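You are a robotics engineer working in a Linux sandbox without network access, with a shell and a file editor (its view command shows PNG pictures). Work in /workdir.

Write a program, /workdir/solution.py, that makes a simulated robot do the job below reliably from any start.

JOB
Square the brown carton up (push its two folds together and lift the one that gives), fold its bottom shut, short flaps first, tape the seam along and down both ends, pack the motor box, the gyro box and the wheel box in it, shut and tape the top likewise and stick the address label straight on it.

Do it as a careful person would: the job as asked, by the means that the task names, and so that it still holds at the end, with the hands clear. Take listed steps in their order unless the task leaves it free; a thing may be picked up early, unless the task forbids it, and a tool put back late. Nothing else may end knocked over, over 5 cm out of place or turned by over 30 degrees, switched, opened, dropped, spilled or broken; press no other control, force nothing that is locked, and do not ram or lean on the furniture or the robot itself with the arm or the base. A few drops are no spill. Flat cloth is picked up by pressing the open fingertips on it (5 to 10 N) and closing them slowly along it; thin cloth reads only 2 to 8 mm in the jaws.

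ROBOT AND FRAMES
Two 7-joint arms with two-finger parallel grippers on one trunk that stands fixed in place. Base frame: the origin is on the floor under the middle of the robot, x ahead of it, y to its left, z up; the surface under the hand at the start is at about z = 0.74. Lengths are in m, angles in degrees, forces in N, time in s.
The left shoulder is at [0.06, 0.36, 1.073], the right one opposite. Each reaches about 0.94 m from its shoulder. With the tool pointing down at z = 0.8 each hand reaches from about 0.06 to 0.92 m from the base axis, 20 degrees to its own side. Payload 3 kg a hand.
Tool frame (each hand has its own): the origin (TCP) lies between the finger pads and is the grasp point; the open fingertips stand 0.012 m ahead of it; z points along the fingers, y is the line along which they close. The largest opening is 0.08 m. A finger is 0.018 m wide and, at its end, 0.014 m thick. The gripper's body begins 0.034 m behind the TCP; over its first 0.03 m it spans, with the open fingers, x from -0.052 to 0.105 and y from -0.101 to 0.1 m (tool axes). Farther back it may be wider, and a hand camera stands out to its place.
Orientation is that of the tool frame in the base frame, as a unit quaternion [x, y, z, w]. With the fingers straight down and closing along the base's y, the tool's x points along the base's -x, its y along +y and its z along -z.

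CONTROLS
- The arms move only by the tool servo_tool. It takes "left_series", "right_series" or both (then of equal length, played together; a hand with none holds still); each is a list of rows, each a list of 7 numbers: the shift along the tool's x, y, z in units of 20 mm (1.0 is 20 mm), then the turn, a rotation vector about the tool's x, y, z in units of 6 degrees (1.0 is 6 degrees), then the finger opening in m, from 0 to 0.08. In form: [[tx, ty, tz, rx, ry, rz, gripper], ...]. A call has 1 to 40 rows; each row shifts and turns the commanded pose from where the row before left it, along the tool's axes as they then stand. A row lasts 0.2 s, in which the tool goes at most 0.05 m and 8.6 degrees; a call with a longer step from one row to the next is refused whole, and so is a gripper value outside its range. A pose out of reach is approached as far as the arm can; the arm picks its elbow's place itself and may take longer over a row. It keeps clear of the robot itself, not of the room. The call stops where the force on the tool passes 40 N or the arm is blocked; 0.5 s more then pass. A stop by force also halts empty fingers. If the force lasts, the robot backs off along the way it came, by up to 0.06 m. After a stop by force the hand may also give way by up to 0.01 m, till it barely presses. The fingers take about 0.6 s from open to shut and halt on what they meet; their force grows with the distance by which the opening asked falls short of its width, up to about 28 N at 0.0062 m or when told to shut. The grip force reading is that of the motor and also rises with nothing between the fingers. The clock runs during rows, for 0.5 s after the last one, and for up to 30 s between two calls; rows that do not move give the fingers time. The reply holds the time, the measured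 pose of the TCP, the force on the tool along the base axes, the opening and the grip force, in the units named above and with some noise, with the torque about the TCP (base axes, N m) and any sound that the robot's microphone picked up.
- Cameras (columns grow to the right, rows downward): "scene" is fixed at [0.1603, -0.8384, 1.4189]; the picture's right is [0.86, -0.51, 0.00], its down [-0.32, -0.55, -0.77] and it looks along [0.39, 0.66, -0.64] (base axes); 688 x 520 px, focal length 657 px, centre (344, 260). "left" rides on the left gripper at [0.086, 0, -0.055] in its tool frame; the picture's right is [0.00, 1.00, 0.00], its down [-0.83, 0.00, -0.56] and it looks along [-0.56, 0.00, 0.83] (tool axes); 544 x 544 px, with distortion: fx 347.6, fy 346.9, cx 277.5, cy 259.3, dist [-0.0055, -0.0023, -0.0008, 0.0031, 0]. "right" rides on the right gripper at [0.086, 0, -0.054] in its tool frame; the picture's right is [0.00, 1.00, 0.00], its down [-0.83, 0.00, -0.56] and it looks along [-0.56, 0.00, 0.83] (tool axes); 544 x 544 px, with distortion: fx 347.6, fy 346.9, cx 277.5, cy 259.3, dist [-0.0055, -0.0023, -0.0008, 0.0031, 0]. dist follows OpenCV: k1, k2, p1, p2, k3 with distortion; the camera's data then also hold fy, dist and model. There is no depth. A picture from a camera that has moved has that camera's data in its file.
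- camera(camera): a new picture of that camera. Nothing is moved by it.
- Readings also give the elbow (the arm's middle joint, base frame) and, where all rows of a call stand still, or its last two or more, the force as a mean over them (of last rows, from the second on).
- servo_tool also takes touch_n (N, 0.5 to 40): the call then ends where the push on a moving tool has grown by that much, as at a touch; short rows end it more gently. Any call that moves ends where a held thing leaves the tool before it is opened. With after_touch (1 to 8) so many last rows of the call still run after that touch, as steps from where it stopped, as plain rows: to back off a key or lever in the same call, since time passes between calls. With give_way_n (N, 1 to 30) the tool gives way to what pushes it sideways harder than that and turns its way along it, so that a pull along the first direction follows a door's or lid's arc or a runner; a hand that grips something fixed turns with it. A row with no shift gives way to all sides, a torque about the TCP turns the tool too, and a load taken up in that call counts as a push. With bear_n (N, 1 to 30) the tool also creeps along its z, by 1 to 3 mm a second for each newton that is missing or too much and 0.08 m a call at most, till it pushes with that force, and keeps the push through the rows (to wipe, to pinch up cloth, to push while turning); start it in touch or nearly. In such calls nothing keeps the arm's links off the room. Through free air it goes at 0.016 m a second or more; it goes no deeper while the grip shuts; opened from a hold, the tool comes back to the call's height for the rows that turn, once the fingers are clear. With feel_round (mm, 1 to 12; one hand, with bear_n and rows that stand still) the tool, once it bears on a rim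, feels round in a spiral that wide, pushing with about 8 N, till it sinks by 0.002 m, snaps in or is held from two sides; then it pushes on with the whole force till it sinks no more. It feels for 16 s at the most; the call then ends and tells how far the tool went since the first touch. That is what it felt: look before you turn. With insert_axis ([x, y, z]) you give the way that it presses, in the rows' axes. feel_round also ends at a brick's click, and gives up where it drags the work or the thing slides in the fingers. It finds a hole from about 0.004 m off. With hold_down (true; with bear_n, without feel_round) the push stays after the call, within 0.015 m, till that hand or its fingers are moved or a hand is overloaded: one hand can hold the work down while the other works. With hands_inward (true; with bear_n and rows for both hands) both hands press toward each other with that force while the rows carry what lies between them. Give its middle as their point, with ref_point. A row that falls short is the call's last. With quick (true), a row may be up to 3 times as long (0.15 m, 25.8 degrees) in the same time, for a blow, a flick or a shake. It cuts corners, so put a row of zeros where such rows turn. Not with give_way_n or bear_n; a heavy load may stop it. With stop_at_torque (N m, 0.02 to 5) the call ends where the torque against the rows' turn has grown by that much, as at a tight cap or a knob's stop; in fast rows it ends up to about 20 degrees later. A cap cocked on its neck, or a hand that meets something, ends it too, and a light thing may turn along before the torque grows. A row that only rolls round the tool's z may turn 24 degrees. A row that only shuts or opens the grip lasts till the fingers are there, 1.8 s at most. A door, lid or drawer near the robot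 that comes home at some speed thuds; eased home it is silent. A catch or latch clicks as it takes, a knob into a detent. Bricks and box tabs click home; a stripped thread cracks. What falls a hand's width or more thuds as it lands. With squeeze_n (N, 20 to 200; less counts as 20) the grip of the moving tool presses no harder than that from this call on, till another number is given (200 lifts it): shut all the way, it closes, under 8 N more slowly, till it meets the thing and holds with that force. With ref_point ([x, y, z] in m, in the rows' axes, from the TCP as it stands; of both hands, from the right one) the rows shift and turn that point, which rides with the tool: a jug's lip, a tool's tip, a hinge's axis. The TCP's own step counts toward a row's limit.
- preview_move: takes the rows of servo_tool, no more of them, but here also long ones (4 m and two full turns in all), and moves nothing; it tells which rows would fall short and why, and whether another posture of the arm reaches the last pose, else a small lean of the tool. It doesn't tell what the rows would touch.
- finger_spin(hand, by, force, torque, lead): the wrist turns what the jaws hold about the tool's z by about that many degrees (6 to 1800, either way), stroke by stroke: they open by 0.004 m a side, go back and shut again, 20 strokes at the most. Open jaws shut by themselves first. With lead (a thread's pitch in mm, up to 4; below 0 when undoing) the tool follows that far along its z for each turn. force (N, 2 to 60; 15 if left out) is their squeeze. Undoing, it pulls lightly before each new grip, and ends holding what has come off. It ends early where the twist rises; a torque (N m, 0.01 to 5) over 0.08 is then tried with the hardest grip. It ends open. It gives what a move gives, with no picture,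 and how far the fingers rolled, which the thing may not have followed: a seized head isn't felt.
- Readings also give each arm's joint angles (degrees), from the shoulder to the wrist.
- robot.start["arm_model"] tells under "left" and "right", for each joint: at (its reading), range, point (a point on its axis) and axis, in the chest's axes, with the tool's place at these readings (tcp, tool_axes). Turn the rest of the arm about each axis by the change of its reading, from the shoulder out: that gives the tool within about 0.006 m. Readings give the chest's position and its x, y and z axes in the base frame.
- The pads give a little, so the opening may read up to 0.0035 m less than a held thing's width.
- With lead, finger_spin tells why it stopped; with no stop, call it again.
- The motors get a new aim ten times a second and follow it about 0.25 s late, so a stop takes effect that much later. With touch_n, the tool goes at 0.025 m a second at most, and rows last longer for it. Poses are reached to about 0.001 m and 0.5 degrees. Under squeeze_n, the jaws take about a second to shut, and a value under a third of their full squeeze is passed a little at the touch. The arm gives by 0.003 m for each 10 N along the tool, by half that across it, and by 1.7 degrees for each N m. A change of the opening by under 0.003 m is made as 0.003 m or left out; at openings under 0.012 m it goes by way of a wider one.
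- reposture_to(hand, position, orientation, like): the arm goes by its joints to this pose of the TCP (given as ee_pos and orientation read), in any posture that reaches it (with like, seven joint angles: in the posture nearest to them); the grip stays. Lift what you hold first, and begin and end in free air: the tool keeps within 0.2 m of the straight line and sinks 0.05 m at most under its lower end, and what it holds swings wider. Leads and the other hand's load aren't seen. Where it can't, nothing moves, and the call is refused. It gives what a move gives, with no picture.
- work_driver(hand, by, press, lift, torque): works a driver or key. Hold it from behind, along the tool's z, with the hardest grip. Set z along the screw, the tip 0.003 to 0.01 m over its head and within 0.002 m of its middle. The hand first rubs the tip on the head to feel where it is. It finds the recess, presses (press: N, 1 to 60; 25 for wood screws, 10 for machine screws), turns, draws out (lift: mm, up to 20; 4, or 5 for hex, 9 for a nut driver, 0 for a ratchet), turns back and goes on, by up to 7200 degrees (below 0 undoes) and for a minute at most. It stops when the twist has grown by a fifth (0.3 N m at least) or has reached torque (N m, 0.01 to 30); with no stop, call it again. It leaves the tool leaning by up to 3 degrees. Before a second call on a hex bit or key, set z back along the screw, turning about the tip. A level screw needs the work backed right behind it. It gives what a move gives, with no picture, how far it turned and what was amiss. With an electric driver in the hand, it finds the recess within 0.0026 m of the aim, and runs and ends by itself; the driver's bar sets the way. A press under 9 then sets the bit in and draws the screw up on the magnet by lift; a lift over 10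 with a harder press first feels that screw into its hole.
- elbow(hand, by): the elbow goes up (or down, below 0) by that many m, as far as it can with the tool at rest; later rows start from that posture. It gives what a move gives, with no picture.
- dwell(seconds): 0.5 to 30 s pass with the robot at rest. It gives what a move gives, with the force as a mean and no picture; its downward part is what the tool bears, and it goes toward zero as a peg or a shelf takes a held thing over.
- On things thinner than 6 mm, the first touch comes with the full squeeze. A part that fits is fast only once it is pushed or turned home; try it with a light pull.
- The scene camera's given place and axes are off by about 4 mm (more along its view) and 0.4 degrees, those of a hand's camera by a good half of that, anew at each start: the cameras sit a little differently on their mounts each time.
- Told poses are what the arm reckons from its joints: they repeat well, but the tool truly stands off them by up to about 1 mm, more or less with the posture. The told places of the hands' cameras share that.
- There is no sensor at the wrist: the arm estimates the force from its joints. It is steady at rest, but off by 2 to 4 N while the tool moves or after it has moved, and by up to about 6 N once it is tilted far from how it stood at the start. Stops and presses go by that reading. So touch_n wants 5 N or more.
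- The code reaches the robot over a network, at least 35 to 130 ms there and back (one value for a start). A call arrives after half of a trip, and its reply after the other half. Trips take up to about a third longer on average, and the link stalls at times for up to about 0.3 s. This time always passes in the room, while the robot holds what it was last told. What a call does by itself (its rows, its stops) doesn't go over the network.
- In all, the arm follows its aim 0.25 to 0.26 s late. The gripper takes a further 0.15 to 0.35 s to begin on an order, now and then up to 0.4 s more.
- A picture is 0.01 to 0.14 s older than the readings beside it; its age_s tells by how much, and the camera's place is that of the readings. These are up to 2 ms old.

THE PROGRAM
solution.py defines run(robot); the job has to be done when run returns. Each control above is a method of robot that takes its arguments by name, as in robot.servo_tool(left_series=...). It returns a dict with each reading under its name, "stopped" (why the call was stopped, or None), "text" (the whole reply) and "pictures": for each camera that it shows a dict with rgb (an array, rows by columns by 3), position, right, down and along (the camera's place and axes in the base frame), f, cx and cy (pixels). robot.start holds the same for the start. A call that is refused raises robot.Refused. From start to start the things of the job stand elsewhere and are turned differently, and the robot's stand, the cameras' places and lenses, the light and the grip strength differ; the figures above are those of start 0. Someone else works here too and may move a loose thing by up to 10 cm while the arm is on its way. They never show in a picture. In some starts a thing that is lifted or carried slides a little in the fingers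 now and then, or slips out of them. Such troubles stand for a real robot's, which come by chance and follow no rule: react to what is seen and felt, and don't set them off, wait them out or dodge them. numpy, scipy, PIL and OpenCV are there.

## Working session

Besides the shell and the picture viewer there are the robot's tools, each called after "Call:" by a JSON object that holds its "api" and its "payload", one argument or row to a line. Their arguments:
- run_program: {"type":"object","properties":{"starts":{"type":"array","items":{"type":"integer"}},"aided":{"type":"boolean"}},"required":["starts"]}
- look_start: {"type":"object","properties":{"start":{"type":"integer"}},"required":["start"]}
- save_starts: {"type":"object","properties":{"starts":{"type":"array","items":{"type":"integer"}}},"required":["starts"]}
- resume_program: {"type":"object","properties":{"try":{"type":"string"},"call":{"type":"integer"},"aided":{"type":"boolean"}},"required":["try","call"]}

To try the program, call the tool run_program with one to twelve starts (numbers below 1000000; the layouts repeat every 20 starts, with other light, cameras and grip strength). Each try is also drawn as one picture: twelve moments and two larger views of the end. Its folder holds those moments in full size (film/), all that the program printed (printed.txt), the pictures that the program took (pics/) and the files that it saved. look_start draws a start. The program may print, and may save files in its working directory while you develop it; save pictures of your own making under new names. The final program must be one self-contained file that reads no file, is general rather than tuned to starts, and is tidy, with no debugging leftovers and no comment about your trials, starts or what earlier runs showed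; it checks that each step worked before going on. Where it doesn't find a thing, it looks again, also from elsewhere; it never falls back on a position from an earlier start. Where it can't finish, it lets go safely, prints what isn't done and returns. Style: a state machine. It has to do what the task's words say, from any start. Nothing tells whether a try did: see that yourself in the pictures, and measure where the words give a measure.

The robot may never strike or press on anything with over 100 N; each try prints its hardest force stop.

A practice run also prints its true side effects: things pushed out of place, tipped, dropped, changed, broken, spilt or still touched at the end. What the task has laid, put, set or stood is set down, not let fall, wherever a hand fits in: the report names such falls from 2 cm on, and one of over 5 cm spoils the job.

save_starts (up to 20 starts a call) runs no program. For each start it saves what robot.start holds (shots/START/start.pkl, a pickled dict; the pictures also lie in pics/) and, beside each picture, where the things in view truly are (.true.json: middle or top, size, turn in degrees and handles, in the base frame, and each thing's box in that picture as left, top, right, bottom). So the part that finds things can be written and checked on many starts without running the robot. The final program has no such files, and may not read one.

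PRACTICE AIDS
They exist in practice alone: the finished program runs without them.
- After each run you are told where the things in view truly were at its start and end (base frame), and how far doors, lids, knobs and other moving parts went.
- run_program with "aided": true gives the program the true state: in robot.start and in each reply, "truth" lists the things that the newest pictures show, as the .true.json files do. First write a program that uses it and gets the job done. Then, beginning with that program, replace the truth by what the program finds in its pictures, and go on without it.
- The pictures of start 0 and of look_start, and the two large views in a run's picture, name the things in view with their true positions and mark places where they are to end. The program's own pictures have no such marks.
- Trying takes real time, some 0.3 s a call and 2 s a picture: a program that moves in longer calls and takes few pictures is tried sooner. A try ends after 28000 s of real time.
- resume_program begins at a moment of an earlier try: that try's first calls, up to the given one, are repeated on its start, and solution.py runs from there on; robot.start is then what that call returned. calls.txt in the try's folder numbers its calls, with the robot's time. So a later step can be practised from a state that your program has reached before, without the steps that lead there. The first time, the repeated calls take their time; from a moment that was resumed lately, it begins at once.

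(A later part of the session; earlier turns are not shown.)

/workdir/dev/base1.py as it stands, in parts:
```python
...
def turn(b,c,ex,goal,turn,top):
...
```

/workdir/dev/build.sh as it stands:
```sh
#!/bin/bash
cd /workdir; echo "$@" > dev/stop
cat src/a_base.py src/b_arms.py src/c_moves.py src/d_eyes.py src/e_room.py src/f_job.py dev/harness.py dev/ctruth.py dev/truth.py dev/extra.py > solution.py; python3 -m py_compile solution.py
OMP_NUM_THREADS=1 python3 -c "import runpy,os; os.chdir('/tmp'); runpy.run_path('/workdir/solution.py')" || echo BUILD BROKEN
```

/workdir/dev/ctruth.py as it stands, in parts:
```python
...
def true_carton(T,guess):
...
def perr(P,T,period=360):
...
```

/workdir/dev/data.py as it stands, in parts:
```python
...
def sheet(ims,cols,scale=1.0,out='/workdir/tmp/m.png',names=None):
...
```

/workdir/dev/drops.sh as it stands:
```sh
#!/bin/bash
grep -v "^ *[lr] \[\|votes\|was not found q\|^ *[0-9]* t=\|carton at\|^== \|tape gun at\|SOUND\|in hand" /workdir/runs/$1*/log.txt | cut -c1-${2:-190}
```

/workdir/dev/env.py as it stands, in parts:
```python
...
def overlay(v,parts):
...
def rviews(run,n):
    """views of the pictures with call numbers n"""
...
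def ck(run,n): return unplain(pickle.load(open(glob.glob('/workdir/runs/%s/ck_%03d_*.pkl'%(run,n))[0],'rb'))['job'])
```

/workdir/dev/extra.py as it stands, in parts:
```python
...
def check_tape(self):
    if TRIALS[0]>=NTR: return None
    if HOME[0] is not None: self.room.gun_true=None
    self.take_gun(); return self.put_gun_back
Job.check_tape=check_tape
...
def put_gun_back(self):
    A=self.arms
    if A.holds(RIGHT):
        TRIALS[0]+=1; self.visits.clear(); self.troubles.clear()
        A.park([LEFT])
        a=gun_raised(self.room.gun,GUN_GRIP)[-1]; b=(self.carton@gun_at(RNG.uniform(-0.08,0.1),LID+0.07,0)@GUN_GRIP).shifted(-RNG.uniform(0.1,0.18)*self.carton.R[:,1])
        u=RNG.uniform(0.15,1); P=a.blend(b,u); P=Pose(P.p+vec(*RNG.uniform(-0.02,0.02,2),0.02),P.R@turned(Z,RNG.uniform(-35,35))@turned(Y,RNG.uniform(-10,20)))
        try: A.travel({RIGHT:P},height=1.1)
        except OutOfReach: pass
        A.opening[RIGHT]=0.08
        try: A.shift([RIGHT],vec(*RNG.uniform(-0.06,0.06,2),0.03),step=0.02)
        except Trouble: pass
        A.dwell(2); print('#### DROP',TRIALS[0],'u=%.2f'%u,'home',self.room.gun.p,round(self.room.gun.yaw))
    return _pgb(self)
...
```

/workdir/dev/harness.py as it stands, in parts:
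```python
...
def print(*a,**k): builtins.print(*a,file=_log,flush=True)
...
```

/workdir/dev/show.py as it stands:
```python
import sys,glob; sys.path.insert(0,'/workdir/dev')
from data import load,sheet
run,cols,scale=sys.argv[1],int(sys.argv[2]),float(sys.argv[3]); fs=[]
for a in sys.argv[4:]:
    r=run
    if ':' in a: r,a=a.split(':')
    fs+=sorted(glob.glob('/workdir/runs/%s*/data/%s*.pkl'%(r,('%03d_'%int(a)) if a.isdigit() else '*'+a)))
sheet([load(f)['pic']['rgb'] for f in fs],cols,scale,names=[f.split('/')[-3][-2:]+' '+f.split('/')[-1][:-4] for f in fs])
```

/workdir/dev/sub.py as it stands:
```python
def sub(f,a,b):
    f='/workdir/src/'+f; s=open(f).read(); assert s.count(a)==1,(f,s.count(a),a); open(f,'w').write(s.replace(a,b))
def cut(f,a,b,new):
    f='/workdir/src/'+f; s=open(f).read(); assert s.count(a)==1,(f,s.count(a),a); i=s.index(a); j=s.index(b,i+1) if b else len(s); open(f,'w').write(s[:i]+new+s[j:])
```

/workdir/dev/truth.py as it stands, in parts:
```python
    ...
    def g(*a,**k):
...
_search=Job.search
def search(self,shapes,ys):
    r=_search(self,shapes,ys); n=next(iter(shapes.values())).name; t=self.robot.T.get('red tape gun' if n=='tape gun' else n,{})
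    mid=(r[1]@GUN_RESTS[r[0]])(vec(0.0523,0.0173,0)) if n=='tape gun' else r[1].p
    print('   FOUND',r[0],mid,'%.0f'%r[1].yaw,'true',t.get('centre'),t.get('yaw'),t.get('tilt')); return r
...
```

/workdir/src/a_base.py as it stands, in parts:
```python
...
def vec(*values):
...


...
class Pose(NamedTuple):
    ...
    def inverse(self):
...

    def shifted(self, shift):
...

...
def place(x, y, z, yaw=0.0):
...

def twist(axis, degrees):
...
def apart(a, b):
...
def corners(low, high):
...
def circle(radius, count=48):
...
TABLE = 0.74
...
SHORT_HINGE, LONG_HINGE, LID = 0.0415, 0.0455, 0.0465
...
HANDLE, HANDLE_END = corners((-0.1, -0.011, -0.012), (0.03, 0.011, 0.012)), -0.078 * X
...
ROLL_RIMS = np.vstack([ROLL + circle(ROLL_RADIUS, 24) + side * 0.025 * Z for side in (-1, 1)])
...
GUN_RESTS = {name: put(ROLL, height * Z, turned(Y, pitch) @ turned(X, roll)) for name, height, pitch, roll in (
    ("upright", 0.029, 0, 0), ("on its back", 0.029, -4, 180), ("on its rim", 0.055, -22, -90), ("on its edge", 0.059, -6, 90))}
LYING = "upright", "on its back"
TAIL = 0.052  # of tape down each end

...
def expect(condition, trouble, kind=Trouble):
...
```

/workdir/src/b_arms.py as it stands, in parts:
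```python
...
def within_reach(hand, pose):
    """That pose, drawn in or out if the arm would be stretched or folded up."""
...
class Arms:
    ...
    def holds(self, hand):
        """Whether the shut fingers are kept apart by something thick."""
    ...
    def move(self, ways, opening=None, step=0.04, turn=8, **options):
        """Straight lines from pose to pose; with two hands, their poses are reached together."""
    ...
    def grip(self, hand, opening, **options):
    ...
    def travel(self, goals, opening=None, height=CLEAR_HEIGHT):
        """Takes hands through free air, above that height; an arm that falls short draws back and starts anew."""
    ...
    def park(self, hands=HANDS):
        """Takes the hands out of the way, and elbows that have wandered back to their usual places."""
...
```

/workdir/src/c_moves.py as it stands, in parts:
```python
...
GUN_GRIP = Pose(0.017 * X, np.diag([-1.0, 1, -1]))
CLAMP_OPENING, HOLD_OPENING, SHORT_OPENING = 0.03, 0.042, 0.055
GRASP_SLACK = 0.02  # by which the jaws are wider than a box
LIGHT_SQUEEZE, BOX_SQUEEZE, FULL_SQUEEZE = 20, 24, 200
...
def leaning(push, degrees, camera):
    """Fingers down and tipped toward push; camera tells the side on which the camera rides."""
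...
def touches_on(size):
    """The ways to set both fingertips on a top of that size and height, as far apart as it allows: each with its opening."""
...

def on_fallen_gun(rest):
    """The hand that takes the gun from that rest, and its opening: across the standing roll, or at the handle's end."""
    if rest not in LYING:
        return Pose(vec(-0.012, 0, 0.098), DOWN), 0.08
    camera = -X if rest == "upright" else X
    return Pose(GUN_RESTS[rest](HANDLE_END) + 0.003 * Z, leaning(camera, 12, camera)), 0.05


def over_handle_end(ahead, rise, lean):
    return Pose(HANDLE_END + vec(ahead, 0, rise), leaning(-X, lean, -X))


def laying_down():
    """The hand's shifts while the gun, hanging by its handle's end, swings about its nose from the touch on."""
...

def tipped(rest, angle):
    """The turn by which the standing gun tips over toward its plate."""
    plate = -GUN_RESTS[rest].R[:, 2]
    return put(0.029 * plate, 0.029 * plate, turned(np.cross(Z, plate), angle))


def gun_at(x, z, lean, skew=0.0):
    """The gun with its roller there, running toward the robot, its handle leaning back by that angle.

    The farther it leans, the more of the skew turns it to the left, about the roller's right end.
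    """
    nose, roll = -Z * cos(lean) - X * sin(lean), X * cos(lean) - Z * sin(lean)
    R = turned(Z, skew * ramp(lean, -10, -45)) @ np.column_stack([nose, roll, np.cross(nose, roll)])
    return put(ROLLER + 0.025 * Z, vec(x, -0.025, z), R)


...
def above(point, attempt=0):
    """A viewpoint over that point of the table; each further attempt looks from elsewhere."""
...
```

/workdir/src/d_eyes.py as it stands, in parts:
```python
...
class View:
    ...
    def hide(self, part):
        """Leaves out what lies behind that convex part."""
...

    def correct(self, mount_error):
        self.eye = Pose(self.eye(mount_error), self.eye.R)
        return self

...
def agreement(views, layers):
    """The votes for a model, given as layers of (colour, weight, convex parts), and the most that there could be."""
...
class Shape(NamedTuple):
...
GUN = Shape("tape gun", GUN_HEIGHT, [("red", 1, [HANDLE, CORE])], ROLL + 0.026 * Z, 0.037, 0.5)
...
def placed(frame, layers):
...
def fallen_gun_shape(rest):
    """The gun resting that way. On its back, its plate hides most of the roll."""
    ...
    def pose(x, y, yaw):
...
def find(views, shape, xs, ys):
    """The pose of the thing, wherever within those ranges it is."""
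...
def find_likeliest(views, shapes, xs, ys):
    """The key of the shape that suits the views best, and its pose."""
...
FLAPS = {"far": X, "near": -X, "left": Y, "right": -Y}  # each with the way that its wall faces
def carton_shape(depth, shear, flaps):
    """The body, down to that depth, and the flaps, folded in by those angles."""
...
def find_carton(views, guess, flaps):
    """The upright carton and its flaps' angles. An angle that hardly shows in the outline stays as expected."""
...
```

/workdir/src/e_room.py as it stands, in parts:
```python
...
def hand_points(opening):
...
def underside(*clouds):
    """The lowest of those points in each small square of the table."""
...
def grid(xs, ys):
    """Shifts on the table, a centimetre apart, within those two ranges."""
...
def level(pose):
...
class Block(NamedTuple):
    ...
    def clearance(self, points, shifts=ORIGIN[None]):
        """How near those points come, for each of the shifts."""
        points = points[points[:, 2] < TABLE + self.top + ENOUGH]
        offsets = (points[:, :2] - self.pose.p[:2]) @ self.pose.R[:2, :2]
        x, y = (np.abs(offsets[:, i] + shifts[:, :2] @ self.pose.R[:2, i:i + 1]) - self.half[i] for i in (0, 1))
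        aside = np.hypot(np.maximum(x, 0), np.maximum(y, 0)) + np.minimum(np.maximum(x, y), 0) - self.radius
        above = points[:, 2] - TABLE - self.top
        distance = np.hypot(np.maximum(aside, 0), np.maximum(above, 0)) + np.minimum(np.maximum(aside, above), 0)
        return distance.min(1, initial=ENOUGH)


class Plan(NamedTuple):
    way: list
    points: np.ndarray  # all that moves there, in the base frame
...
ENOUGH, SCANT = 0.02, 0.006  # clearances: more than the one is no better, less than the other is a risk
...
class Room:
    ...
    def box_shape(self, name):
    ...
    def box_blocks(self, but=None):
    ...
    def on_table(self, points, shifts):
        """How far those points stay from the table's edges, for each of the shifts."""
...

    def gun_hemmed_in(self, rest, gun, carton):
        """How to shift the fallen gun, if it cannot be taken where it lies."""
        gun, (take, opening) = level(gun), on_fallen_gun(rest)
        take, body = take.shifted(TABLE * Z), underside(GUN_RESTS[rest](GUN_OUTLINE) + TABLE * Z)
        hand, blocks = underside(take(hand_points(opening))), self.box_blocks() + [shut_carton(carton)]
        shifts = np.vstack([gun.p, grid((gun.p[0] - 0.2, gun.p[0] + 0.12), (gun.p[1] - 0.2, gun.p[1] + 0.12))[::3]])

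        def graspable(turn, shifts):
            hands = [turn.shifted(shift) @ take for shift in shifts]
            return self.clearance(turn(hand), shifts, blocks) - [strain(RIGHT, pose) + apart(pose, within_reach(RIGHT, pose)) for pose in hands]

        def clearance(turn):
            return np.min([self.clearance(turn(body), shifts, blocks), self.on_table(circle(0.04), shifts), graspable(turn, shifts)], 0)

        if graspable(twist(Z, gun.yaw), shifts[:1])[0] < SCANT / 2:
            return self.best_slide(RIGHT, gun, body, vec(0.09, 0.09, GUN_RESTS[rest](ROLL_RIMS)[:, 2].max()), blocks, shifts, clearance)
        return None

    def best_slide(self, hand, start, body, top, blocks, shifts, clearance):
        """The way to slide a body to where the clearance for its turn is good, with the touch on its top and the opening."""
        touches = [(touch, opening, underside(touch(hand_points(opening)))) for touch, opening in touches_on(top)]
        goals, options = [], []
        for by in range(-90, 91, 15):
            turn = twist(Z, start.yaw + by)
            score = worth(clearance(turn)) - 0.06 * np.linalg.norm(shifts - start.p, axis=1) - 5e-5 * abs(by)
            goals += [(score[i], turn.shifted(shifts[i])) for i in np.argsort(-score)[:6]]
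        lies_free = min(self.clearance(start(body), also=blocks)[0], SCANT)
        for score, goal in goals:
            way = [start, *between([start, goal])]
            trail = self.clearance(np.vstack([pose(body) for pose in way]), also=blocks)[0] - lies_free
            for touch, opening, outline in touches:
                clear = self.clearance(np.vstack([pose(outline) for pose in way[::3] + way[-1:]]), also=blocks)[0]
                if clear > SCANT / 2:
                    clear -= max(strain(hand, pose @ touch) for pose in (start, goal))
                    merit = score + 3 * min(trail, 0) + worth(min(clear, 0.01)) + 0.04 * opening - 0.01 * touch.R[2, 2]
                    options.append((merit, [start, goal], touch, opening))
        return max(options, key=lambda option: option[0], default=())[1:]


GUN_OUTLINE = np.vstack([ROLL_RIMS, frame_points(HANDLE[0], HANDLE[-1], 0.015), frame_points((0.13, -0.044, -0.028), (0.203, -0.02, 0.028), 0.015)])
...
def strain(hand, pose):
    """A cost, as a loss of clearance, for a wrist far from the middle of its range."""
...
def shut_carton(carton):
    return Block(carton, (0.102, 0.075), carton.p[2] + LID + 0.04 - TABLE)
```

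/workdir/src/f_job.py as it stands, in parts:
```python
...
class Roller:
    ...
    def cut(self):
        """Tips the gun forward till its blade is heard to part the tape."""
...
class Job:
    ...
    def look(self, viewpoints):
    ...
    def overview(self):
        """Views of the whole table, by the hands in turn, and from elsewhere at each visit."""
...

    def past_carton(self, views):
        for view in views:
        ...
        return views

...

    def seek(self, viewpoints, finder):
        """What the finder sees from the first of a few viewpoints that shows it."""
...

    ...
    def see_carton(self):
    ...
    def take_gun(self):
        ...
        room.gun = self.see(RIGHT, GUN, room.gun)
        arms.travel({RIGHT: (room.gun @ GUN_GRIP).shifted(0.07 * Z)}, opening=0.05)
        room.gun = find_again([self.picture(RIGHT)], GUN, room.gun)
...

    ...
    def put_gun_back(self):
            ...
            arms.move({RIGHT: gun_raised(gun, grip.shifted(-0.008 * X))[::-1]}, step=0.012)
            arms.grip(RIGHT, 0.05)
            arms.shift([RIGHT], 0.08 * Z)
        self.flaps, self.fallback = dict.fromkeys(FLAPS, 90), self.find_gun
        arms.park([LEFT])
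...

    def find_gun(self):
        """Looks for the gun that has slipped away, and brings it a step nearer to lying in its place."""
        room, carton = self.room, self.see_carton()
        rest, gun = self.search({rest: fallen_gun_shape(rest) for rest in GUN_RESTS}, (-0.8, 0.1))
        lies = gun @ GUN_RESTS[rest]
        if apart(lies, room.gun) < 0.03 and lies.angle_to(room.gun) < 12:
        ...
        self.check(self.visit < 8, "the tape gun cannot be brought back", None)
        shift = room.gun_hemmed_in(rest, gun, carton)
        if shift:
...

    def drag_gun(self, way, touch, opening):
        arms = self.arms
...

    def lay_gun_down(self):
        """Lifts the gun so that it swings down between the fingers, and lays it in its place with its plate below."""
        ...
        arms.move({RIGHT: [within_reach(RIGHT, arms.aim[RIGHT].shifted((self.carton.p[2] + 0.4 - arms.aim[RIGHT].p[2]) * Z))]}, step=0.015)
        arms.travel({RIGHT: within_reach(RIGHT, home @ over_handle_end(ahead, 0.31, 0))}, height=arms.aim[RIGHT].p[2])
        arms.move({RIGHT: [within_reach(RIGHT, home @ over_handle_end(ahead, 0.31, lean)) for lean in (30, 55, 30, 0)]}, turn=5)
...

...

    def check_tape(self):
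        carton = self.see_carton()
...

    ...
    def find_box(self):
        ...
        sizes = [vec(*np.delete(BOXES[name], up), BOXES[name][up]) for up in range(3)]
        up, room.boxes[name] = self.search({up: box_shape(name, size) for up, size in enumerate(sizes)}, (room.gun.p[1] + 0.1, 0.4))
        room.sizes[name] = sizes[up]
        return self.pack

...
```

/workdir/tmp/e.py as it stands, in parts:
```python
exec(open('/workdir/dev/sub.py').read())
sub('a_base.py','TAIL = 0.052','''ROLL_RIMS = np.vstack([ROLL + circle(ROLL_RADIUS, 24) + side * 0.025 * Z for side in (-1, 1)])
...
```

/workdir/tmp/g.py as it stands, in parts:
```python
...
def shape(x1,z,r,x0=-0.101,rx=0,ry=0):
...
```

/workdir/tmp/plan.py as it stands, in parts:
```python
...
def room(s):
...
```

Call:
{"api": "resume_program", "payload": {
  "try": "105_start100",
  "call": 204,
  "aided": true
}}

```text
start 100: the program ran to its end; ended at 1100 s after 395 calls; force stops 0; side effects: none; picture: runs/112_start100/film.png
truly, at the start (base frame, m): brown carton middle [0.479, -0.247, 0.742], turned -110.0 degrees; motor box middle [0.318, -0.075, 0.758], turned 129.0 degrees; brown carton inside top [0.443, -0.234, 0.811], turned -110.0 degrees; gyro box middle [0.344, 0.023, 0.753], turned 149.0 degrees; wheel box middle [0.497, -0.043, 0.755], turned 80.0 degrees; address label middle [0.575, -0.051, 0.815], turned -88.0 degrees; brown carton back top flap middle [0.507, -0.401, 0.75], turned to 0.0 degrees (shut 90.0, open 0.0); red tape gun middle [0.544, -0.534, 0.769], turned -4.0 degrees; brown carton right top flap middle [0.494, -0.426, 0.744], turned to -0.0 degrees (shut 90.0, open 0.0); brown carton back wall middle [0.433, -0.374, 0.75],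 turned to 178.0 degrees (shut 90.0, open 0.0); brown carton right wall middle [0.423, -0.4, 0.744], turned to 2.0 degrees (shut 90.0, open 0.0); brown carton back bottom flap middle [0.358, -0.347, 0.75], turned to 0.0 degrees (shut 90.0, open 0.0); brown carton right bottom flap middle [0.352, -0.374, 0.744], turned to -0.0 degrees (shut 90.0, open 0.0); brown carton front top flap middle [0.553, -0.274, 0.742], turned to 0.0 degrees (shut 90.0, open 0.0); brown carton left top flap middle [0.559, -0.247, 0.748], turned to 0.0 degrees (shut 90.0, open 0.0); label feeder middle [0.613, -0.049, 0.777], turned -88.0 degrees
truly, at the end (base frame, m): motor box middle [0.317, -0.072, 0.758], turned 132.0 degrees; brown carton inside top [0.506, -0.191, 0.892], turned -178.0 degrees; gyro box middle [0.344, 0.023, 0.753], turned 149.0 degrees; wheel box middle [0.467, 0.005, 0.755], turned 109.0 degrees; address label middle [0.575, -0.051, 0.815], turned -88.0 degrees; red tape gun middle [0.486, -0.428, 0.767], turned 146.0 degrees; brown carton back wall middle [0.502, -0.261, 0.853], turned to 92.9 degrees (shut 90.0, open 0.0); brown carton back bottom flap middle [0.5, -0.226, 0.897], turned to 90.3 degrees (shut 90.0, open 0.0); new propeller middle [0.449, -0.71, 0.765], turned 0.0 degrees; brown carton right bottom flap middle [0.44, -0.195, 0.893], turned to 91.0 degrees (shut 90.0, open 0.0); brown carton right wall middle [0.406, -0.195, 0.853], turned to 87.1 degrees (shut 90.0, open 0.0); brown carton back top flap middle [0.502, -0.26, 0.774], turned to 1.5 degrees (shut 90.0, open 0.0); yellow video lead middle [0.63, 0.375, 0.743]; brown carton front bottom flap middle [0.505, -0.157, 0.897], turned to 90.5 degrees (shut 90.0, open 0.0); brown carton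 right top flap middle [0.406, -0.195, 0.778], turned to -0.0 degrees (shut 90.0, open 0.0)
truly, parts that move: brown carton back top flap turns from 90 (shut) to 0 (open) degrees: 0 at the start, -0.1 to 2.6 on the way, 1.5 at the end; brown carton right top flap turns from 90 (shut) to 0 (open) degrees: -0 at the start, -0 to -0 on the way, -0 at the end; brown carton back wall turns from 90 (shut) to 0 (open) degrees: 178 at the start, 54 to 178 on the way, 92.9 at the end; brown carton right wall turns from 90 (shut) to 0 (open) degrees: 2 at the start, 2 to 126 on the way, 87.1 at the end; brown carton back bottom flap turns from 90 (shut) to 0 (open) degrees: 0 at the start, -1.6 to 90.6 on the way, 90.3 at the end; brown carton right bottom flap turns from 90 (shut) to 0 (open) degrees: -0 at the start, -0 to 151.8 on the way, 91 at the end; brown carton front top flap turns from 90 (shut) to 0 (open) degrees: 0 at the start, -0.9 to 1.1 on the way, 0.6 at the end; brown carton left top flap turns from 90 (shut) to 0 (open) degrees: 0 at the start, 0 to 0 on the way, -0 at the end
```

```bash
cd /workdir; dev/drops.sh 112
```

```text
resumed /workdir/runs/105_start100/ck_204_put_gun_back.pkl
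#### DROP 1 u=0.27 home [ 0.4914 -0.548   0.769 ] -4
put_gun_back: the tape gun was not found
   FOUND upright [ 0.5086 -0.4677  0.769 ] -38 true [0.509, -0.467, 0.769] -37.0 0
   hemmed None 0.0s
   FOUND upright [ 0.5502 -0.534   0.769 ] -4 true [0.55, -0.534, 0.769] -4.0 0
#### DROP 2 u=0.61 home [ 0.4974 -0.5478  0.769 ] -4
put_gun_back: the tape gun was not found
   FOUND upright [ 0.5715 -0.3048  0.769 ] -168 true [0.574, -0.305, 0.769] -168.0 0
   hemmed () 1.2s
   FOUND upright [ 0.5562 -0.5338  0.769 ] -4 true [0.557, -0.534, 0.769] -3.0 0
#### DROP 3 u=0.79 home [ 0.504  -0.5476  0.769 ] -3
put_gun_back: the tape gun was not found
   FOUND on its rim [0.2451 0.1226 0.7903] -109 true [0.436, -0.352, 0.827] -173.0 90
   hemmed None 0.0s
find_gun: the tape gun was missed
   FOUND on its edge [0.3376 0.1768 0.7862] -39 true [0.436, -0.352, 0.827] -173.0 90
   hemmed ([(array([0.364 , 0.1553]), -39), (array([0.284 , 0.0753]), 21)], np.float64(0.0691384387633061)) 1.3s
   NOTE 449 ['right hand out of reach, approached as far as the arm can: row 16 (row 16: the arm would meet the other arm; short by 0.011 m and 0.0 degrees)']
      drag 449 [] [0.3695 0.101  1.0455] [-1.  0. -0.] 
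      drag 450 [] [0.3696 0.0016 1.0456] [-1.  1.  1.] 
   NOTE 451 ['right hand out of reach, approached as far as the arm can: row 4 (row 4: the arm would meet the other arm; short by 0.017 m and 0.0 degrees)']
      drag 451 [] [0.3664 0.1007 1.0422] [-1.  0.  0.] 
find_gun: the right hand fell short
find_gun: the tape gun was not found
   FOUND on its rim [0.2252 0.1058 0.7903] -91 true [0.436, -0.352, 0.827] -173.0 90
   hemmed ([(array([0.2247, 0.0697]), -91), (array([0.2947, 0.0697]), -121)], np.float64(0.06913843876330611)) 1.3s
      drag 501 [] [0.2234 0.0693 0.9623] [-1.  2.  2.] 
      drag 502 ['touch_n'] [0.2233 0.0699 0.8318] [ 1. -0.  1.] 
      drag 503 ['bear_n'] [0.2935 0.0701 0.8056] [0. 1. 0.] 
   FOUND on its rim [ 0.4505 -0.3475  0.7903] -170 true [0.436, -0.352, 0.827] -173.0 90
   hemmed ([(array([ 0.415 , -0.3538]), -170), (array([ 0.395 , -0.4238]), 160)], np.float64(0.057999999999999996)) 1.1s
      drag 532 [] [ 0.4137 -0.3496  0.9626] [-1.  0.  2.] 
      drag 533 ['touch_n'] [ 0.4141 -0.3497  0.8594] [ 0. -0.  2.] stopped in row 4 (right hand): the force on the tool changed by as much as was asked; the 
      drag 534 ['bear_n'] [ 0.3967 -0.4155  0.8478] [-2.  1.  0.] 
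   FOUND on its rim [0.2264 0.0849 0.7903] -92 true [0.486, -0.428, 0.767] 146.0 176
   hemmed ([(array([0.2249, 0.0488]), -92), (array([0.2949, 0.0688]), -122)], np.float64(0.0691384387633061)) 1.3s
      drag 563 [] [0.2241 0.0478 0.9597] [-1.  1.  0.] 
      drag 564 ['touch_n'] [0.2247 0.0479 0.829 ] [-1.  0.  1.] 
      drag 565 ['bear_n'] [0.2942 0.0673 0.7772] [-2.  2.  0.] 
   FOUND on its rim [0.2445 0.1197 0.7903] -108 true [0.486, -0.428, 0.767] 146.0 176
   hemmed None 0.0s
find_gun: the tape gun was missed
end 599 1100.1 not done: ['tape the bottom', 'pack the motor box', 'pack the gyro box', 'pack the wheel box', 'fold the top shut', 'tape the top', 'stick the label on']
```

```bash
cd /workdir; sed -n '/DROP 3/,$p' runs/112_start100/log.txt | grep -v "^ *[lr] \[" | cut -c1-150 | head -24; ls runs/112_start100/data | sed -n '/^39/,/^41/p' | tr '\n' ' '
```

```text
#### DROP 3 u=0.79 home [ 0.504  -0.5476  0.769 ] -3
   387 fit_shape: the tape gun was not found q0.00
put_gun_back: the tape gun was not found
== find_gun call 388 t=750
   393 carton at 0.469 -0.211 -95 flaps 90 90 -90 90 (91 94 90 90) err  34.3  18.5  82.6 sh 87.1 q0.61
   403 tape gun at 0.184 -0.576 25 votes 2696 q0.58
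   403 tape gun at 0.196 -0.048 3 votes 3606 q0.72
   403 tape gun at 0.206 -0.085 -0 votes 6920 q0.90
   403 tape gun at 0.207 -0.083 -3 votes 7104 q0.92
   414 tape gun at 0.192 -0.290 10 votes 7005 q0.78
   414 tape gun at 0.196 0.104 62 votes 7561 q0.84
   414 tape gun at 0.233 0.089 -109 votes 11121 q0.80
   414 tape gun at 0.222 0.066 -78 votes 9028 q0.90
   FOUND on its rim [0.2451 0.1226 0.7903] -109 true [0.436, -0.352, 0.827] -173.0 90
   hemmed None 0.0s
find_gun: the tape gun was missed
  420 t=799  l[0.440 0.241 1.080] F[1 0 0] g80.1 j4=144| r[0.235 0.100 0.841] F[-1 1 0] g0.0 j4=139|  bbf=90.3 fbf=90.5 lbf=94.5 rbf=91 rw=87.1 | C [0
== find_gun call 421 t=801
   426 carton at 0.470 -0.203 -92 flaps 90 90 -90 90 (91 94 90 90) err  32.4  10.3  86.1 sh 87.1 q0.65
   436 fit_shape: the tape gun was not found q0.19
   436 fit_shape: the tape gun was not found q0.26
   436 tape gun at 0.382 -0.353 169 votes 7206 q0.46
   436 tape gun at 0.207 -0.052 -1 votes 7301 q0.93
   448 fit_shape: the tape gun was not found q0.00
391_find_gun_left.pkl 393_find_gun_right.pkl 396_find_gun_left.pkl 398_find_gun_right.pkl 401_find_gun_left.pkl 403_find_gun_right.pkl 407_find_gun_left.pkl 410_find_gun_left.pkl 
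```

```bash
cd /workdir; python3 dev/show.py 112_start100 3 0.8 391 393 396 398 401 403
```

```text
(no output)
```

View /workdir/tmp/m.png

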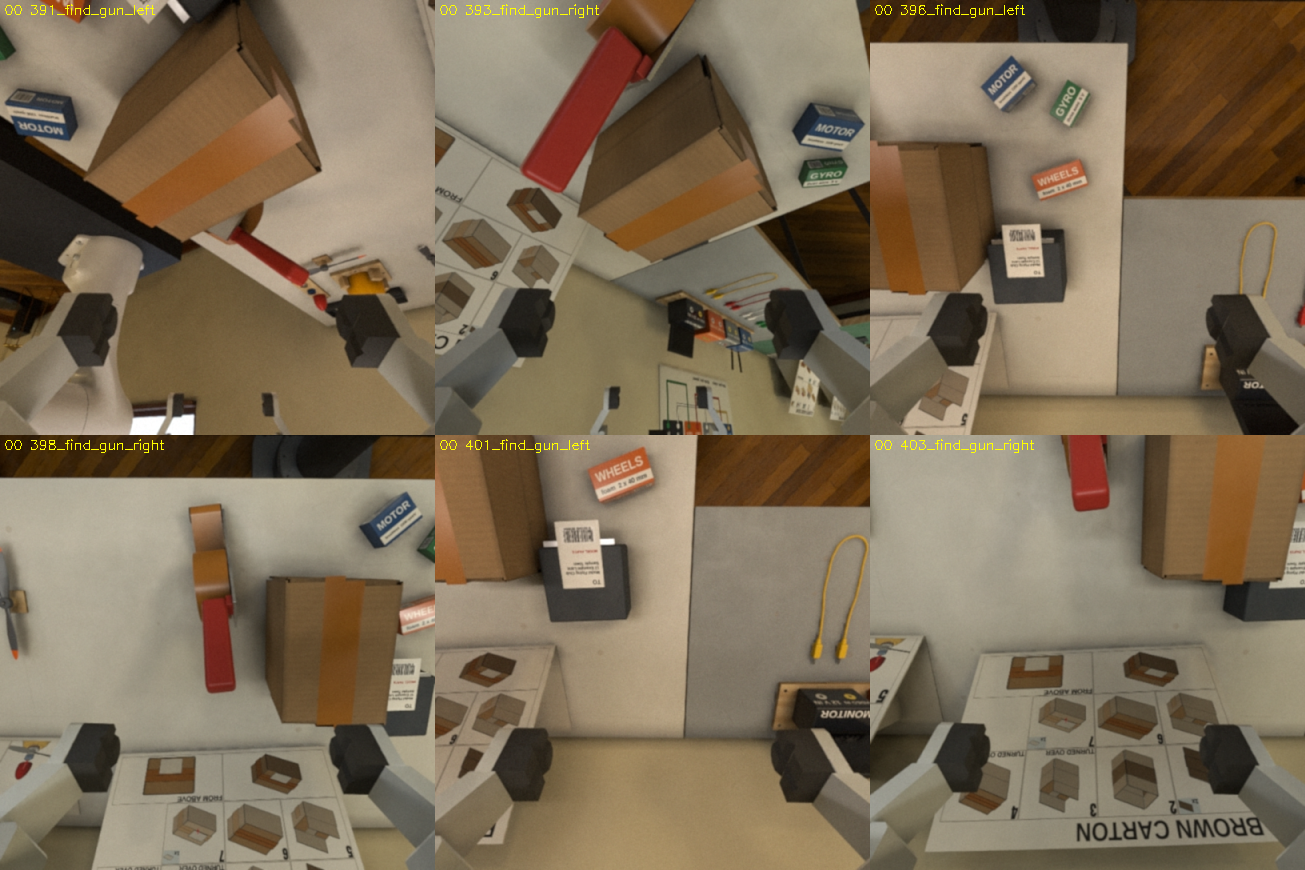

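```bash
cd /workdir; cat > tmp/ed.py <<'EOF'
exec(open('/workdir/dev/sub.py').read())
sub('a_base.py','''    ("upright", 0.029, 0, 0), ("on its back", 0.029, -4, 180), ("on its rim", 0.055, -22, -90), ("on its edge", 0.059, -6, 90))}
''','''    ("upright", 0.029, 0, 0), ("on its back", 0.029, -4, 180),
    ("on its rim", 0.055, -22, -90), ("on its nose", 0.055, 50, -90), ("on its edge", 0.059, -6, 90))}
''')
cut('c_moves.py','def on_fallen_gun(rest):','def over_handle_end','''def at_handle_end(rest):
    """The hand on the lying gun, such that the gun's plate faces away from the camera once it hangs there."""
    camera = -X if rest == "upright" else X
    return Pose(GUN_RESTS[rest](HANDLE_END) + 0.003 * Z, leaning(camera, 12, camera))


''')
sub('c_moves.py',"faces away from the camera once","faces the camera once")
cut('c_moves.py','def tipped(rest','def gun_at(','')
sub('c_moves.py','CLAMP_OPENING, HOLD_OPENING, SHORT_OPENING = 0.03, 0.042, 0.055','CLAMP_OPENING, HOLD_OPENING, GUN_OPENING, SHORT_OPENING = 0.03, 0.042, 0.05, 0.055')
sub('d_eyes.py','''    def correct(self, mount_error):''','''    def hide_floor(self, front, left):
        """Leaves out what is seen past the table's front and left edges."""
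        pixels = np.dstack(np.meshgrid(*map(np.arange, self.free.shape[::-1])))
        rays = np.insert((pixels - self.centre) / self.focal, 2, 1, axis=2) @ self.eye.R.T
        points = self.eye.p + rays * (TABLE - self.eye.p[2]) / np.minimum(rays[..., 2:], -0.01)
        self.free[(points[..., 0] < front) | (points[..., 1] > left)] = 0

    def correct(self, mount_error):''')
sub('e_room.py','''        return distance.min(1, initial=ENOUGH)
''','''        return distance.min(1, initial=ENOUGH)

    def outline(self):
        return level(self.pose)(corners((*np.negative(self.half), TABLE), (*self.half, TABLE + self.top)))
''')
cut('e_room.py','    def gun_hemmed_in(','    def best_slide(','''    def gun_hemmed_in(self, rest, gun, carton):
        """How to drag the fallen gun, if it cannot be taken as it is. If it stands, it is dragged sideways, and tips over."""
        gun, take = level(gun), at_handle_end(rest).shifted(TABLE * Z)
        body, hand = underside(GUN_RESTS[rest](GUN_OUTLINE) + TABLE * Z), underside(take(hand_points(GUN_OPENING)))
        blocks, width = self.box_blocks() + [shut_carton(carton)], 0.09 if rest in LYING else 0.04
        shifts = np.vstack([gun.p, grid((gun.p[0] - 0.2, gun.p[0] + 0.12), (gun.p[1] - 0.2, gun.p[1] + 0.12))[::3]])

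        def promise(turn, shifts):
            if rest not in LYING:
                return np.abs(gun.inverse()(shifts)[:, 1]) - 0.08
            hands = [turn.shifted(shift) @ take for shift in shifts]
            return self.clearance(turn(hand), shifts, blocks) - [strain(RIGHT, pose) + apart(pose, within_reach(RIGHT, pose)) for pose in hands]

        def clearance(turn):
            return np.min([self.clearance(turn(body), shifts, blocks), self.on_table(circle(0.04), shifts), promise(turn, shifts)], 0)

        if promise(twist(Z, gun.yaw), shifts[:1])[0] < SCANT / 2:
            return self.best_slide(RIGHT, gun, body, vec(width, width, GUN_RESTS[rest](ROLL_RIMS)[:, 2].max()), blocks, shifts, clearance)
        return None

''')
cut('f_job.py','    def past_carton(self','    def seek(self','''    def search(self, shapes, blocks, ys):
        """The key of the shape in which a thing has come to rest on the table, beside those blocks, and its pose."""
        def likeliest(views, xs, ys):
            self.arms.park()
            for view in views:
                view.hide_floor(self.room.front, self.room.left)
                for block in blocks:
                    view.hide(block.outline())
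            return find_likeliest(views, shapes, xs, ys)

        x, y, z = likeliest(self.overview(), (self.room.front, self.room.leaflet.p[0] + 0.05), ys)[1].p
        views = [view for attempt in range(3) for view in self.look({LEFT if y > -0.15 else RIGHT: above((x, y, z), attempt)})]
        return likeliest(views, (x - 0.1, x + 0.1), (y - 0.1, y + 0.1))

''')
cut('f_job.py','''        room, carton = self.room, self.see_carton()
        rest, gun =''','''        lies = gun''','''        room, shapes = self.room, {rest: fallen_gun_shape(rest) for rest in GUN_RESTS}
        rest, gun = self.search(shapes, room.box_blocks() + [shut_carton(self.carton)], (room.right - 0.15, 0))
''')
cut('f_job.py','''        shift = room.gun_hemmed_in(''','''    def drag_gun''','''        shift = room.gun_hemmed_in(rest, gun, self.carton)
        if shift:
            self.drag_gun(*shift)
        else:
            expect(rest in LYING, "the tape gun is out of reach")
            self.lift_gun(gun @ at_handle_end(rest))
            self.lay_gun_down()
        return self.find_gun

''')
cut('f_job.py','''    def lay_gun_down(self):''','''        arms.travel({RIGHT: within_reach(RIGHT, home @ over_handle_end''','''    def lift_gun(self, hand):
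        """Lifts the gun by the end of its handle, so that it swings down between the fingers and hangs above the carton."""
        arms = self.arms
        arms.travel({RIGHT: hand.shifted(0.1 * Z)}, opening=GUN_OPENING)
        arms.move({RIGHT: [hand]}, step=0.01)
        arms.grip(RIGHT, 0, squeeze_n=LIGHT_SQUEEZE)
        expect(arms.holds(RIGHT), "the tape gun was missed")
        rises = 0.2, self.carton.p[2] + 0.4 - hand.p[2]
        arms.move({RIGHT: [within_reach(RIGHT, hand.shifted(rise * Z)) for rise in rises]}, step=0.015)

    def lay_gun_down(self):
        """Swings the hanging gun's nose forward, sets it on the table and lowers the handle into its place."""
        arms, home, shifts = self.arms, self.room.gun, laying_down()
        ahead = -shifts[-1][0]
''')
cut('f_job.py','''        arms.grip(RIGHT, 0.05)

    def tip_gun_over''','''    def check_tape''','''        arms.grip(RIGHT, GUN_OPENING)

''')
sub('f_job.py',"arms.grip(RIGHT, 0.05)\n            arms.shift","arms.grip(RIGHT, GUN_OPENING)\n            arms.shift")
sub('f_job.py',"(room.gun @ GUN_GRIP).shifted(0.07 * Z)}, opening=0.05)","(room.gun @ GUN_GRIP).shifted(0.07 * Z)}, opening=GUN_OPENING)")
sub('f_job.py','''        up, room.boxes[name] = self.search({up: box_shape(name, size) for up, size in enumerate(sizes)}, (room.gun.p[1] + 0.1, 0.4))
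''','''        shapes = {up: box_shape(name, size) for up, size in enumerate(sizes)}
        up, room.boxes[name] = self.search(shapes, [shut_carton(carton)], (room.gun.p[1] + 0.1, room.left))
''')
EOF
python3 tmp/ed.py; sed -i 's/def search(self,shapes,ys):/def search(self,shapes,*a):/; s/r=_search(self,shapes,ys)/r=_search(self,shapes,*a)/' dev/truth.py; dev/build.sh
cat > tmp/a.py <<'EOF'
exec(open('/workdir/dev/env.py').read())
J=ck('112_start100',388); room=J['room']
vs=rviews('112_start100',[396,398,401,403])
for v in vs:
    v.hide_floor(room.front,room.left)
    for b in room.box_blocks()+[shut_carton(J['carton'])]: v.hide(b.outline())
shapes={r:fallen_gun_shape(r) for r in GUN_RESTS}
for r,s in shapes.items():
    try:
        P=find(vs,s,(room.front,room.leaflet.p[0]+0.05),(room.right-0.15,0)); print(r,P.p,P.yaw,agreement(vs,placed(P,s.layers)),(P@GUN_RESTS[r])(vec(0.0523,0.0173,0)))
    except Unseen: print(r,'-')
r,P=find_likeliest(vs,shapes,(room.front,room.leaflet.p[0]+0.05),(room.right-0.15,0))
ims=[overlay(v,[p for c,w,ps in placed(P,shapes[r].layers) for p in ps])*(1+v.free[...,None].astype(float))/2 for v in vs]
sheet([i.astype(np.uint8) for i in ims],4,0.7)
room.gun_away=True
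print(room.gun_hemmed_in(r,P,J['carton']))
EOF
python3 tmp/a.py
```

```text
upright -
on its back -
on its rim [ 0.383 -0.358  0.74 ] -174.99719081323502 [ 7662.776 15081.   ] [ 0.419 -0.354  0.79 ]
on its nose [ 0.42  -0.353  0.74 ] -172.39702423664542 [18461.777 20021.   ] [ 0.436 -0.351  0.828]
on its edge [ 0.406 -0.354  0.74 ] -171.9925204549462 [ 7839.37 17301.  ] [ 0.44  -0.35   0.786]
()
```

View /workdir/tmp/m.png

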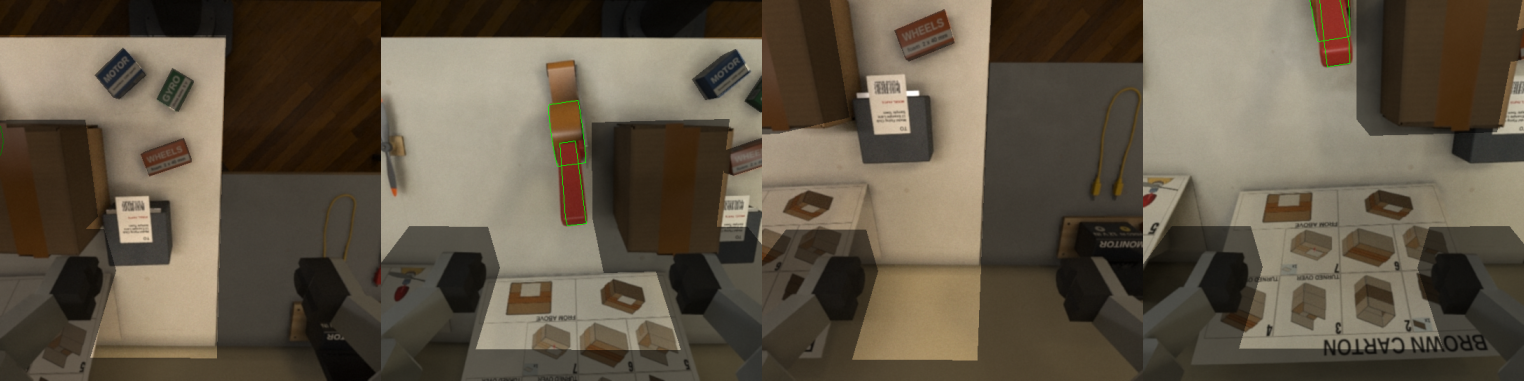

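```bash
cd /workdir; cat >> tmp/a.py <<'EOF'
C=J['carton']; print(C.p,C.yaw,room.gun.p,room.right,room.leaflet.p)
gun=level(P); blocks=[shut_carton(C)]
for t,o in touches_on(vec(.04,.04,.11)):
    pts=gun(underside(t(hand_points(o)))); print(round(o,3),np.round(t.R[:,0],2),round(room.clearance(pts)[0],3),round(blocks[0].clearance(pts)[0],3))
EOF
python3 tmp/a.py | tail -26
```

```text
()
[ 0.5   -0.229  0.853] 1.6240451133225013 [ 0.504 -0.548  0.769] -0.6183814735677269 [ 0.721 -0.188  0.74 ]
0.008 [-1.  0.  0.] 0.02 -0.029
0.008 [-0.95  0.   -0.31] 0.02 -0.034
0.011 [-0.87 -0.5   0.  ] 0.02 -0.025
0.011 [-0.82 -0.48 -0.31] 0.02 -0.031
0.011 [-0.5  -0.87  0.  ] 0.02 -0.042
0.011 [-0.48 -0.82 -0.31] 0.02 -0.052
0.008 [-0. -1.  0.] 0.02 -0.024
0.008 [-0.   -0.95 -0.31] 0.02 -0.024
0.011 [ 0.5  -0.87  0.  ] 0.02 -0.028
0.011 [ 0.48 -0.82 -0.31] 0.02 -0.033
0.011 [ 0.87 -0.5   0.  ] 0.02 -0.042
0.011 [ 0.82 -0.48 -0.31] 0.02 -0.043
0.008 [ 1. -0.  0.] 0.02 -0.029
0.008 [ 0.95 -0.   -0.31] 0.02 -0.022
0.011 [0.87 0.5  0.  ] 0.02 -0.004
0.011 [ 0.82  0.48 -0.31] 0.02 0.001
0.011 [0.5  0.87 0.  ] 0.02 -0.007
0.011 [ 0.48  0.82 -0.31] 0.02 0.0
0.008 [0. 1. 0.] 0.02 -0.006
0.008 [ 0.    0.95 -0.31] 0.02 0.002
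0.011 [-0.5   0.87  0.  ] 0.02 -0.028
0.011 [-0.48  0.82 -0.31] 0.02 -0.023
0.011 [-0.87  0.5   0.  ] 0.02 -0.042
0.011 [-0.82  0.48 -0.31] 0.02 -0.041
```

```bash
cd /workdir; cat > tmp/ed.py <<'EOF'
exec(open('/workdir/dev/sub.py').read())
sub('e_room.py','carton.p[2] + LID + 0.04 - TABLE)','carton.p[2] + LID + 0.003 - TABLE)')
EOF
python3 tmp/ed.py; cat > tmp/a.py <<'EOF'
exec(open('/workdir/dev/env.py').read())
import time
for run in ['112_start100','111_start93','107_start90']:
  for f in sorted(glob.glob('/workdir/runs/%s/ck_*find_*.pkl'%run)):
    n=int(f.split('ck_')[1][:3]); J=ck(run,n)
    ns=[k for k in sorted(int(g.split('/')[-1][:3]) for g in glob.glob('/workdir/runs/%s/data/*'%run)) if k>n]
    ds=[]
    for i in range(len(ns)-3):
        vs=rviews(run,ns[i:i+4])
        if all(v.eye.p[2]>1.2 for v in vs): break
    t=time.time()
    guess=ck(run,388)['carton'] if run[:3]=='112' else J['carton']
    for v in vs: v.hide_floor(J['room'].front,J['room'].left)
    C,fl=find_carton(vs,guess,dict.fromkeys(FLAPS,90) if 'gun' in f else J['flaps']); T={}
    for v in vs: T.update(v.T)
    Q,_=true_carton(T,C); print(run,n,ns[i],list(fl.values()),perr(C,Q),'%.1fs'%(time.time()-t))
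EOF
python3 tmp/a.py
```

```text
112_start100 217 225 [90, 90, 90, 90]  -0.6   0.2   0.1 2.0s
112_start100 255 263 [90, 90, 90, 90]  -0.8   0.1   0.2 1.9s
112_start100 302 310 [90, 90, 90, 90]  -1.2  -0.9  -0.1 1.8s
112_start100 341 349 [90, 90, 90, 90]  -1.9  -0.5  -0.3 1.7s
112_start100 388 396 [90, 90, 90, 90]  -1.5   0.2   0.1 1.8s
112_start100 421 429 [90, 90, 90, 90]  -2.0  -0.5  -0.7 1.7s
112_start100 455 463 [90, 90, 90, 90]  -1.0  -0.4  -0.8 1.8s
112_start100 474 482 [90, 90, 90, 90]  -1.0   0.1   0.0 1.9s
112_start100 504 512 [90, 90, 90, 90]  -1.4  -0.4  -0.4 1.9s
112_start100 535 543 [90, 90, 90, 90]  -0.6  -0.9  -0.1 1.9s
112_start100 566 574 [90, 90, 90, 90]  -1.3  -0.6   0.0 2.0s
111_start93 203 211 [90, 90, 90, 90]   0.1  -1.9   0.7 2.0s
111_start93 237 245 [90, 90, 90, 90]  -0.6  -2.3   0.8 2.0s
111_start93 268 276 [90, 90, 90, 90]   0.5  -1.6   0.1 2.0s
111_start93 307 315 [90, 90, 90, 90]   0.1  -1.4   1.3 1.9s
107_start90 298 310 [0, 2, -47, -49]  -1.4   1.0  -0.2 2.0s
```

```bash
cd /workdir; cat > tmp/ed.py <<'EOF'
exec(open('/workdir/dev/sub.py').read())
cut('f_job.py','    def search(self','    def seek(self','''    def search(self, name, shapes, ys):
        """The key of the shape in which a thing has come to rest beside the carton, and its pose."""
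        room = self.room

        def of_table(views):
            self.arms.park()
            return [view.without_floor(room.front, room.left) for view in views]

        def likeliest(views, xs, ys):
            carton = map(self.carton, carton_shape(self.carton.p[2] - TABLE, 0, self.flaps.values()))
            for part in [*carton, *(block.outline() for block in room.box_blocks(name))]:
                for view in views:
                    view.hide(part)
            return find_likeliest(views, shapes, xs, ys)

        views = of_table(self.overview())
        self.carton, self.flaps = find_carton(views, self.carton, self.flaps)
        x, y, _ = likeliest(views, (room.front, room.leaflet.p[0] + 0.05), ys)[1].p
        views = [view for attempt in range(3) for view in self.look({LEFT if y > -0.15 else RIGHT: above((x, y), attempt)})]
        return likeliest(of_table(views), (x - 0.1, x + 0.1), (y - 0.1, y + 0.1))

''')
sub('d_eyes.py','def hide_floor(','def without_floor(')
sub('d_eyes.py','''(points[..., 1] > left)] = 0
''','''(points[..., 1] > left)] = 0
        return self
''')
sub('f_job.py','self.search(shapes, room.box_blocks() + [shut_carton(self.carton)], (room.right - 0.15, 0))','self.search(GUN.name, shapes, (room.right - 0.15, 0))')
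sub('f_job.py','self.search(shapes, [shut_carton(carton)], (room.gun','self.search(name, shapes, (room.gun')
EOF
python3 tmp/ed.py; sed -i 's/def search(self,shapes,\*a):/def search(self,name,shapes,*a):/; s/r=_search(self,shapes,\*a)/r=_search(self,name,shapes,*a)/' dev/truth.py; sed -i 's/NTR=6/NTR=8/' dev/extra_drop.py; sed -i 's/^        A.park(\[LEFT\])$/        pass/; s/    self.take_gun(); return self.put_gun_back/    self.hold_shut(); self.take_gun(); return self.put_gun_back/' dev/extra_drop.py; cp dev/extra_drop.py dev/extra.py; dev/build.sh
```

```text
(no output)
```

Call:
{"api": "resume_program", "payload": {
  "try": "105_start100",
  "call": 204,
  "aided": true
}}

```text
start 100: the program ran to its end; ended at 776 s after 226 calls; force stops 3, the hardest at 40 N; side effects: none; picture: runs/113_start100/film.png
truly, at the start (base frame, m): brown carton middle [0.479, -0.247, 0.742], turned -110.0 degrees; motor box middle [0.318, -0.075, 0.758], turned 129.0 degrees; brown carton inside top [0.443, -0.234, 0.811], turned -110.0 degrees; gyro box middle [0.344, 0.023, 0.753], turned 149.0 degrees; wheel box middle [0.497, -0.043, 0.755], turned 80.0 degrees; address label middle [0.575, -0.051, 0.815], turned -88.0 degrees; brown carton back top flap middle [0.507, -0.401, 0.75], turned to 0.0 degrees (shut 90.0, open 0.0); red tape gun middle [0.544, -0.534, 0.769], turned -4.0 degrees; brown carton right top flap middle [0.494, -0.426, 0.744], turned to -0.0 degrees (shut 90.0, open 0.0); brown carton back wall middle [0.433, -0.374, 0.75], turned to 178.0 degrees (shut 90.0, open 0.0); brown carton right wall middle [0.423, -0.4, 0.744], turned to 2.0 degrees (shut 90.0, open 0.0); brown carton back bottom flap middle [0.358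, -0.347, 0.75], turned to 0.0 degrees (shut 90.0, open 0.0); brown carton right bottom flap middle [0.352, -0.374, 0.744], turned to -0.0 degrees (shut 90.0, open 0.0); brown carton front top flap middle [0.553, -0.274, 0.742], turned to 0.0 degrees (shut 90.0, open 0.0); brown carton left top flap middle [0.559, -0.247, 0.748], turned to 0.0 degrees (shut 90.0, open 0.0); label feeder middle [0.613, -0.049, 0.777], turned -88.0 degrees
truly, at the end (base frame, m): motor box middle [0.317, -0.072, 0.758], turned 132.0 degrees; brown carton inside top [0.52, -0.213, 0.892], turned -169.0 degrees; gyro box middle [0.344, 0.023, 0.753], turned 149.0 degrees; wheel box middle [0.467, 0.005, 0.755], turned 109.0 degrees; address label middle [0.575, -0.051, 0.815], turned -88.0 degrees; brown carton back bottom flap middle [0.52, -0.249, 0.898], turned to 90.2 degrees (shut 90.0, open 0.0); red tape gun middle [0.511, -0.423, 0.769], turned -25.0 degrees; brown carton back wall middle [0.526, -0.282, 0.853], turned to 92.8 degrees (shut 90.0, open 0.0); brown carton right bottom flap middle [0.455, -0.227, 0.893], turned to 91.0 degrees (shut 90.0, open 0.0); brown carton right wall middle [0.421, -0.232, 0.853], turned to 87.2 degrees (shut 90.0, open 0.0); new propeller middle [0.449, -0.71, 0.765], turned 0.0 degrees; brown carton front bottom flap middle [0.513, -0.179, 0.897], turned to 90.5 degrees (shut 90.0, open 0.0); brown carton back top flap middle [0.526, -0.282, 0.774], turned to -0.2 degrees (shut 90.0, open 0.0); yellow video lead middle [0.63, 0.375, 0.743]; brown carton right top flap middle [0.421, -0.232, 0.778], turned to -0.0 degrees (shut 90.0, open 0.0)
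truly, parts that move: brown carton back top flap turns from 90 (shut) to 0 (open) degrees: 0 at the start, -0.2 to 1.4 on the way, -0.2 at the end; brown carton right top flap turns from 90 (shut) to 0 (open) degrees: -0 at the start, -0 to -0 on the way, -0 at the end; brown carton back wall turns from 90 (shut) to 0 (open) degrees: 178 at the start, 92.8 to 178 on the way, 92.8 at the end; brown carton right wall turns from 90 (shut) to 0 (open) degrees: 2 at the start, 2 to 87.2 on the way, 87.2 at the end; brown carton back bottom flap turns from 90 (shut) to 0 (open) degrees: 0 at the start, 0 to 90.3 on the way, 90.2 at the end; brown carton right bottom flap turns from 90 (shut) to 0 (open) degrees: -0 at the start, -0 to 91.1 on the way, 91 at the end; brown carton front top flap turns from 90 (shut) to 0 (open) degrees: 0 at the start, -0.3 to 1.5 on the way, 1.5 at the end; brown carton left top flap turns from 90 (shut) to 0 (open) degrees: 0 at the start, 0 to 0 on the way, -0 at the end
```

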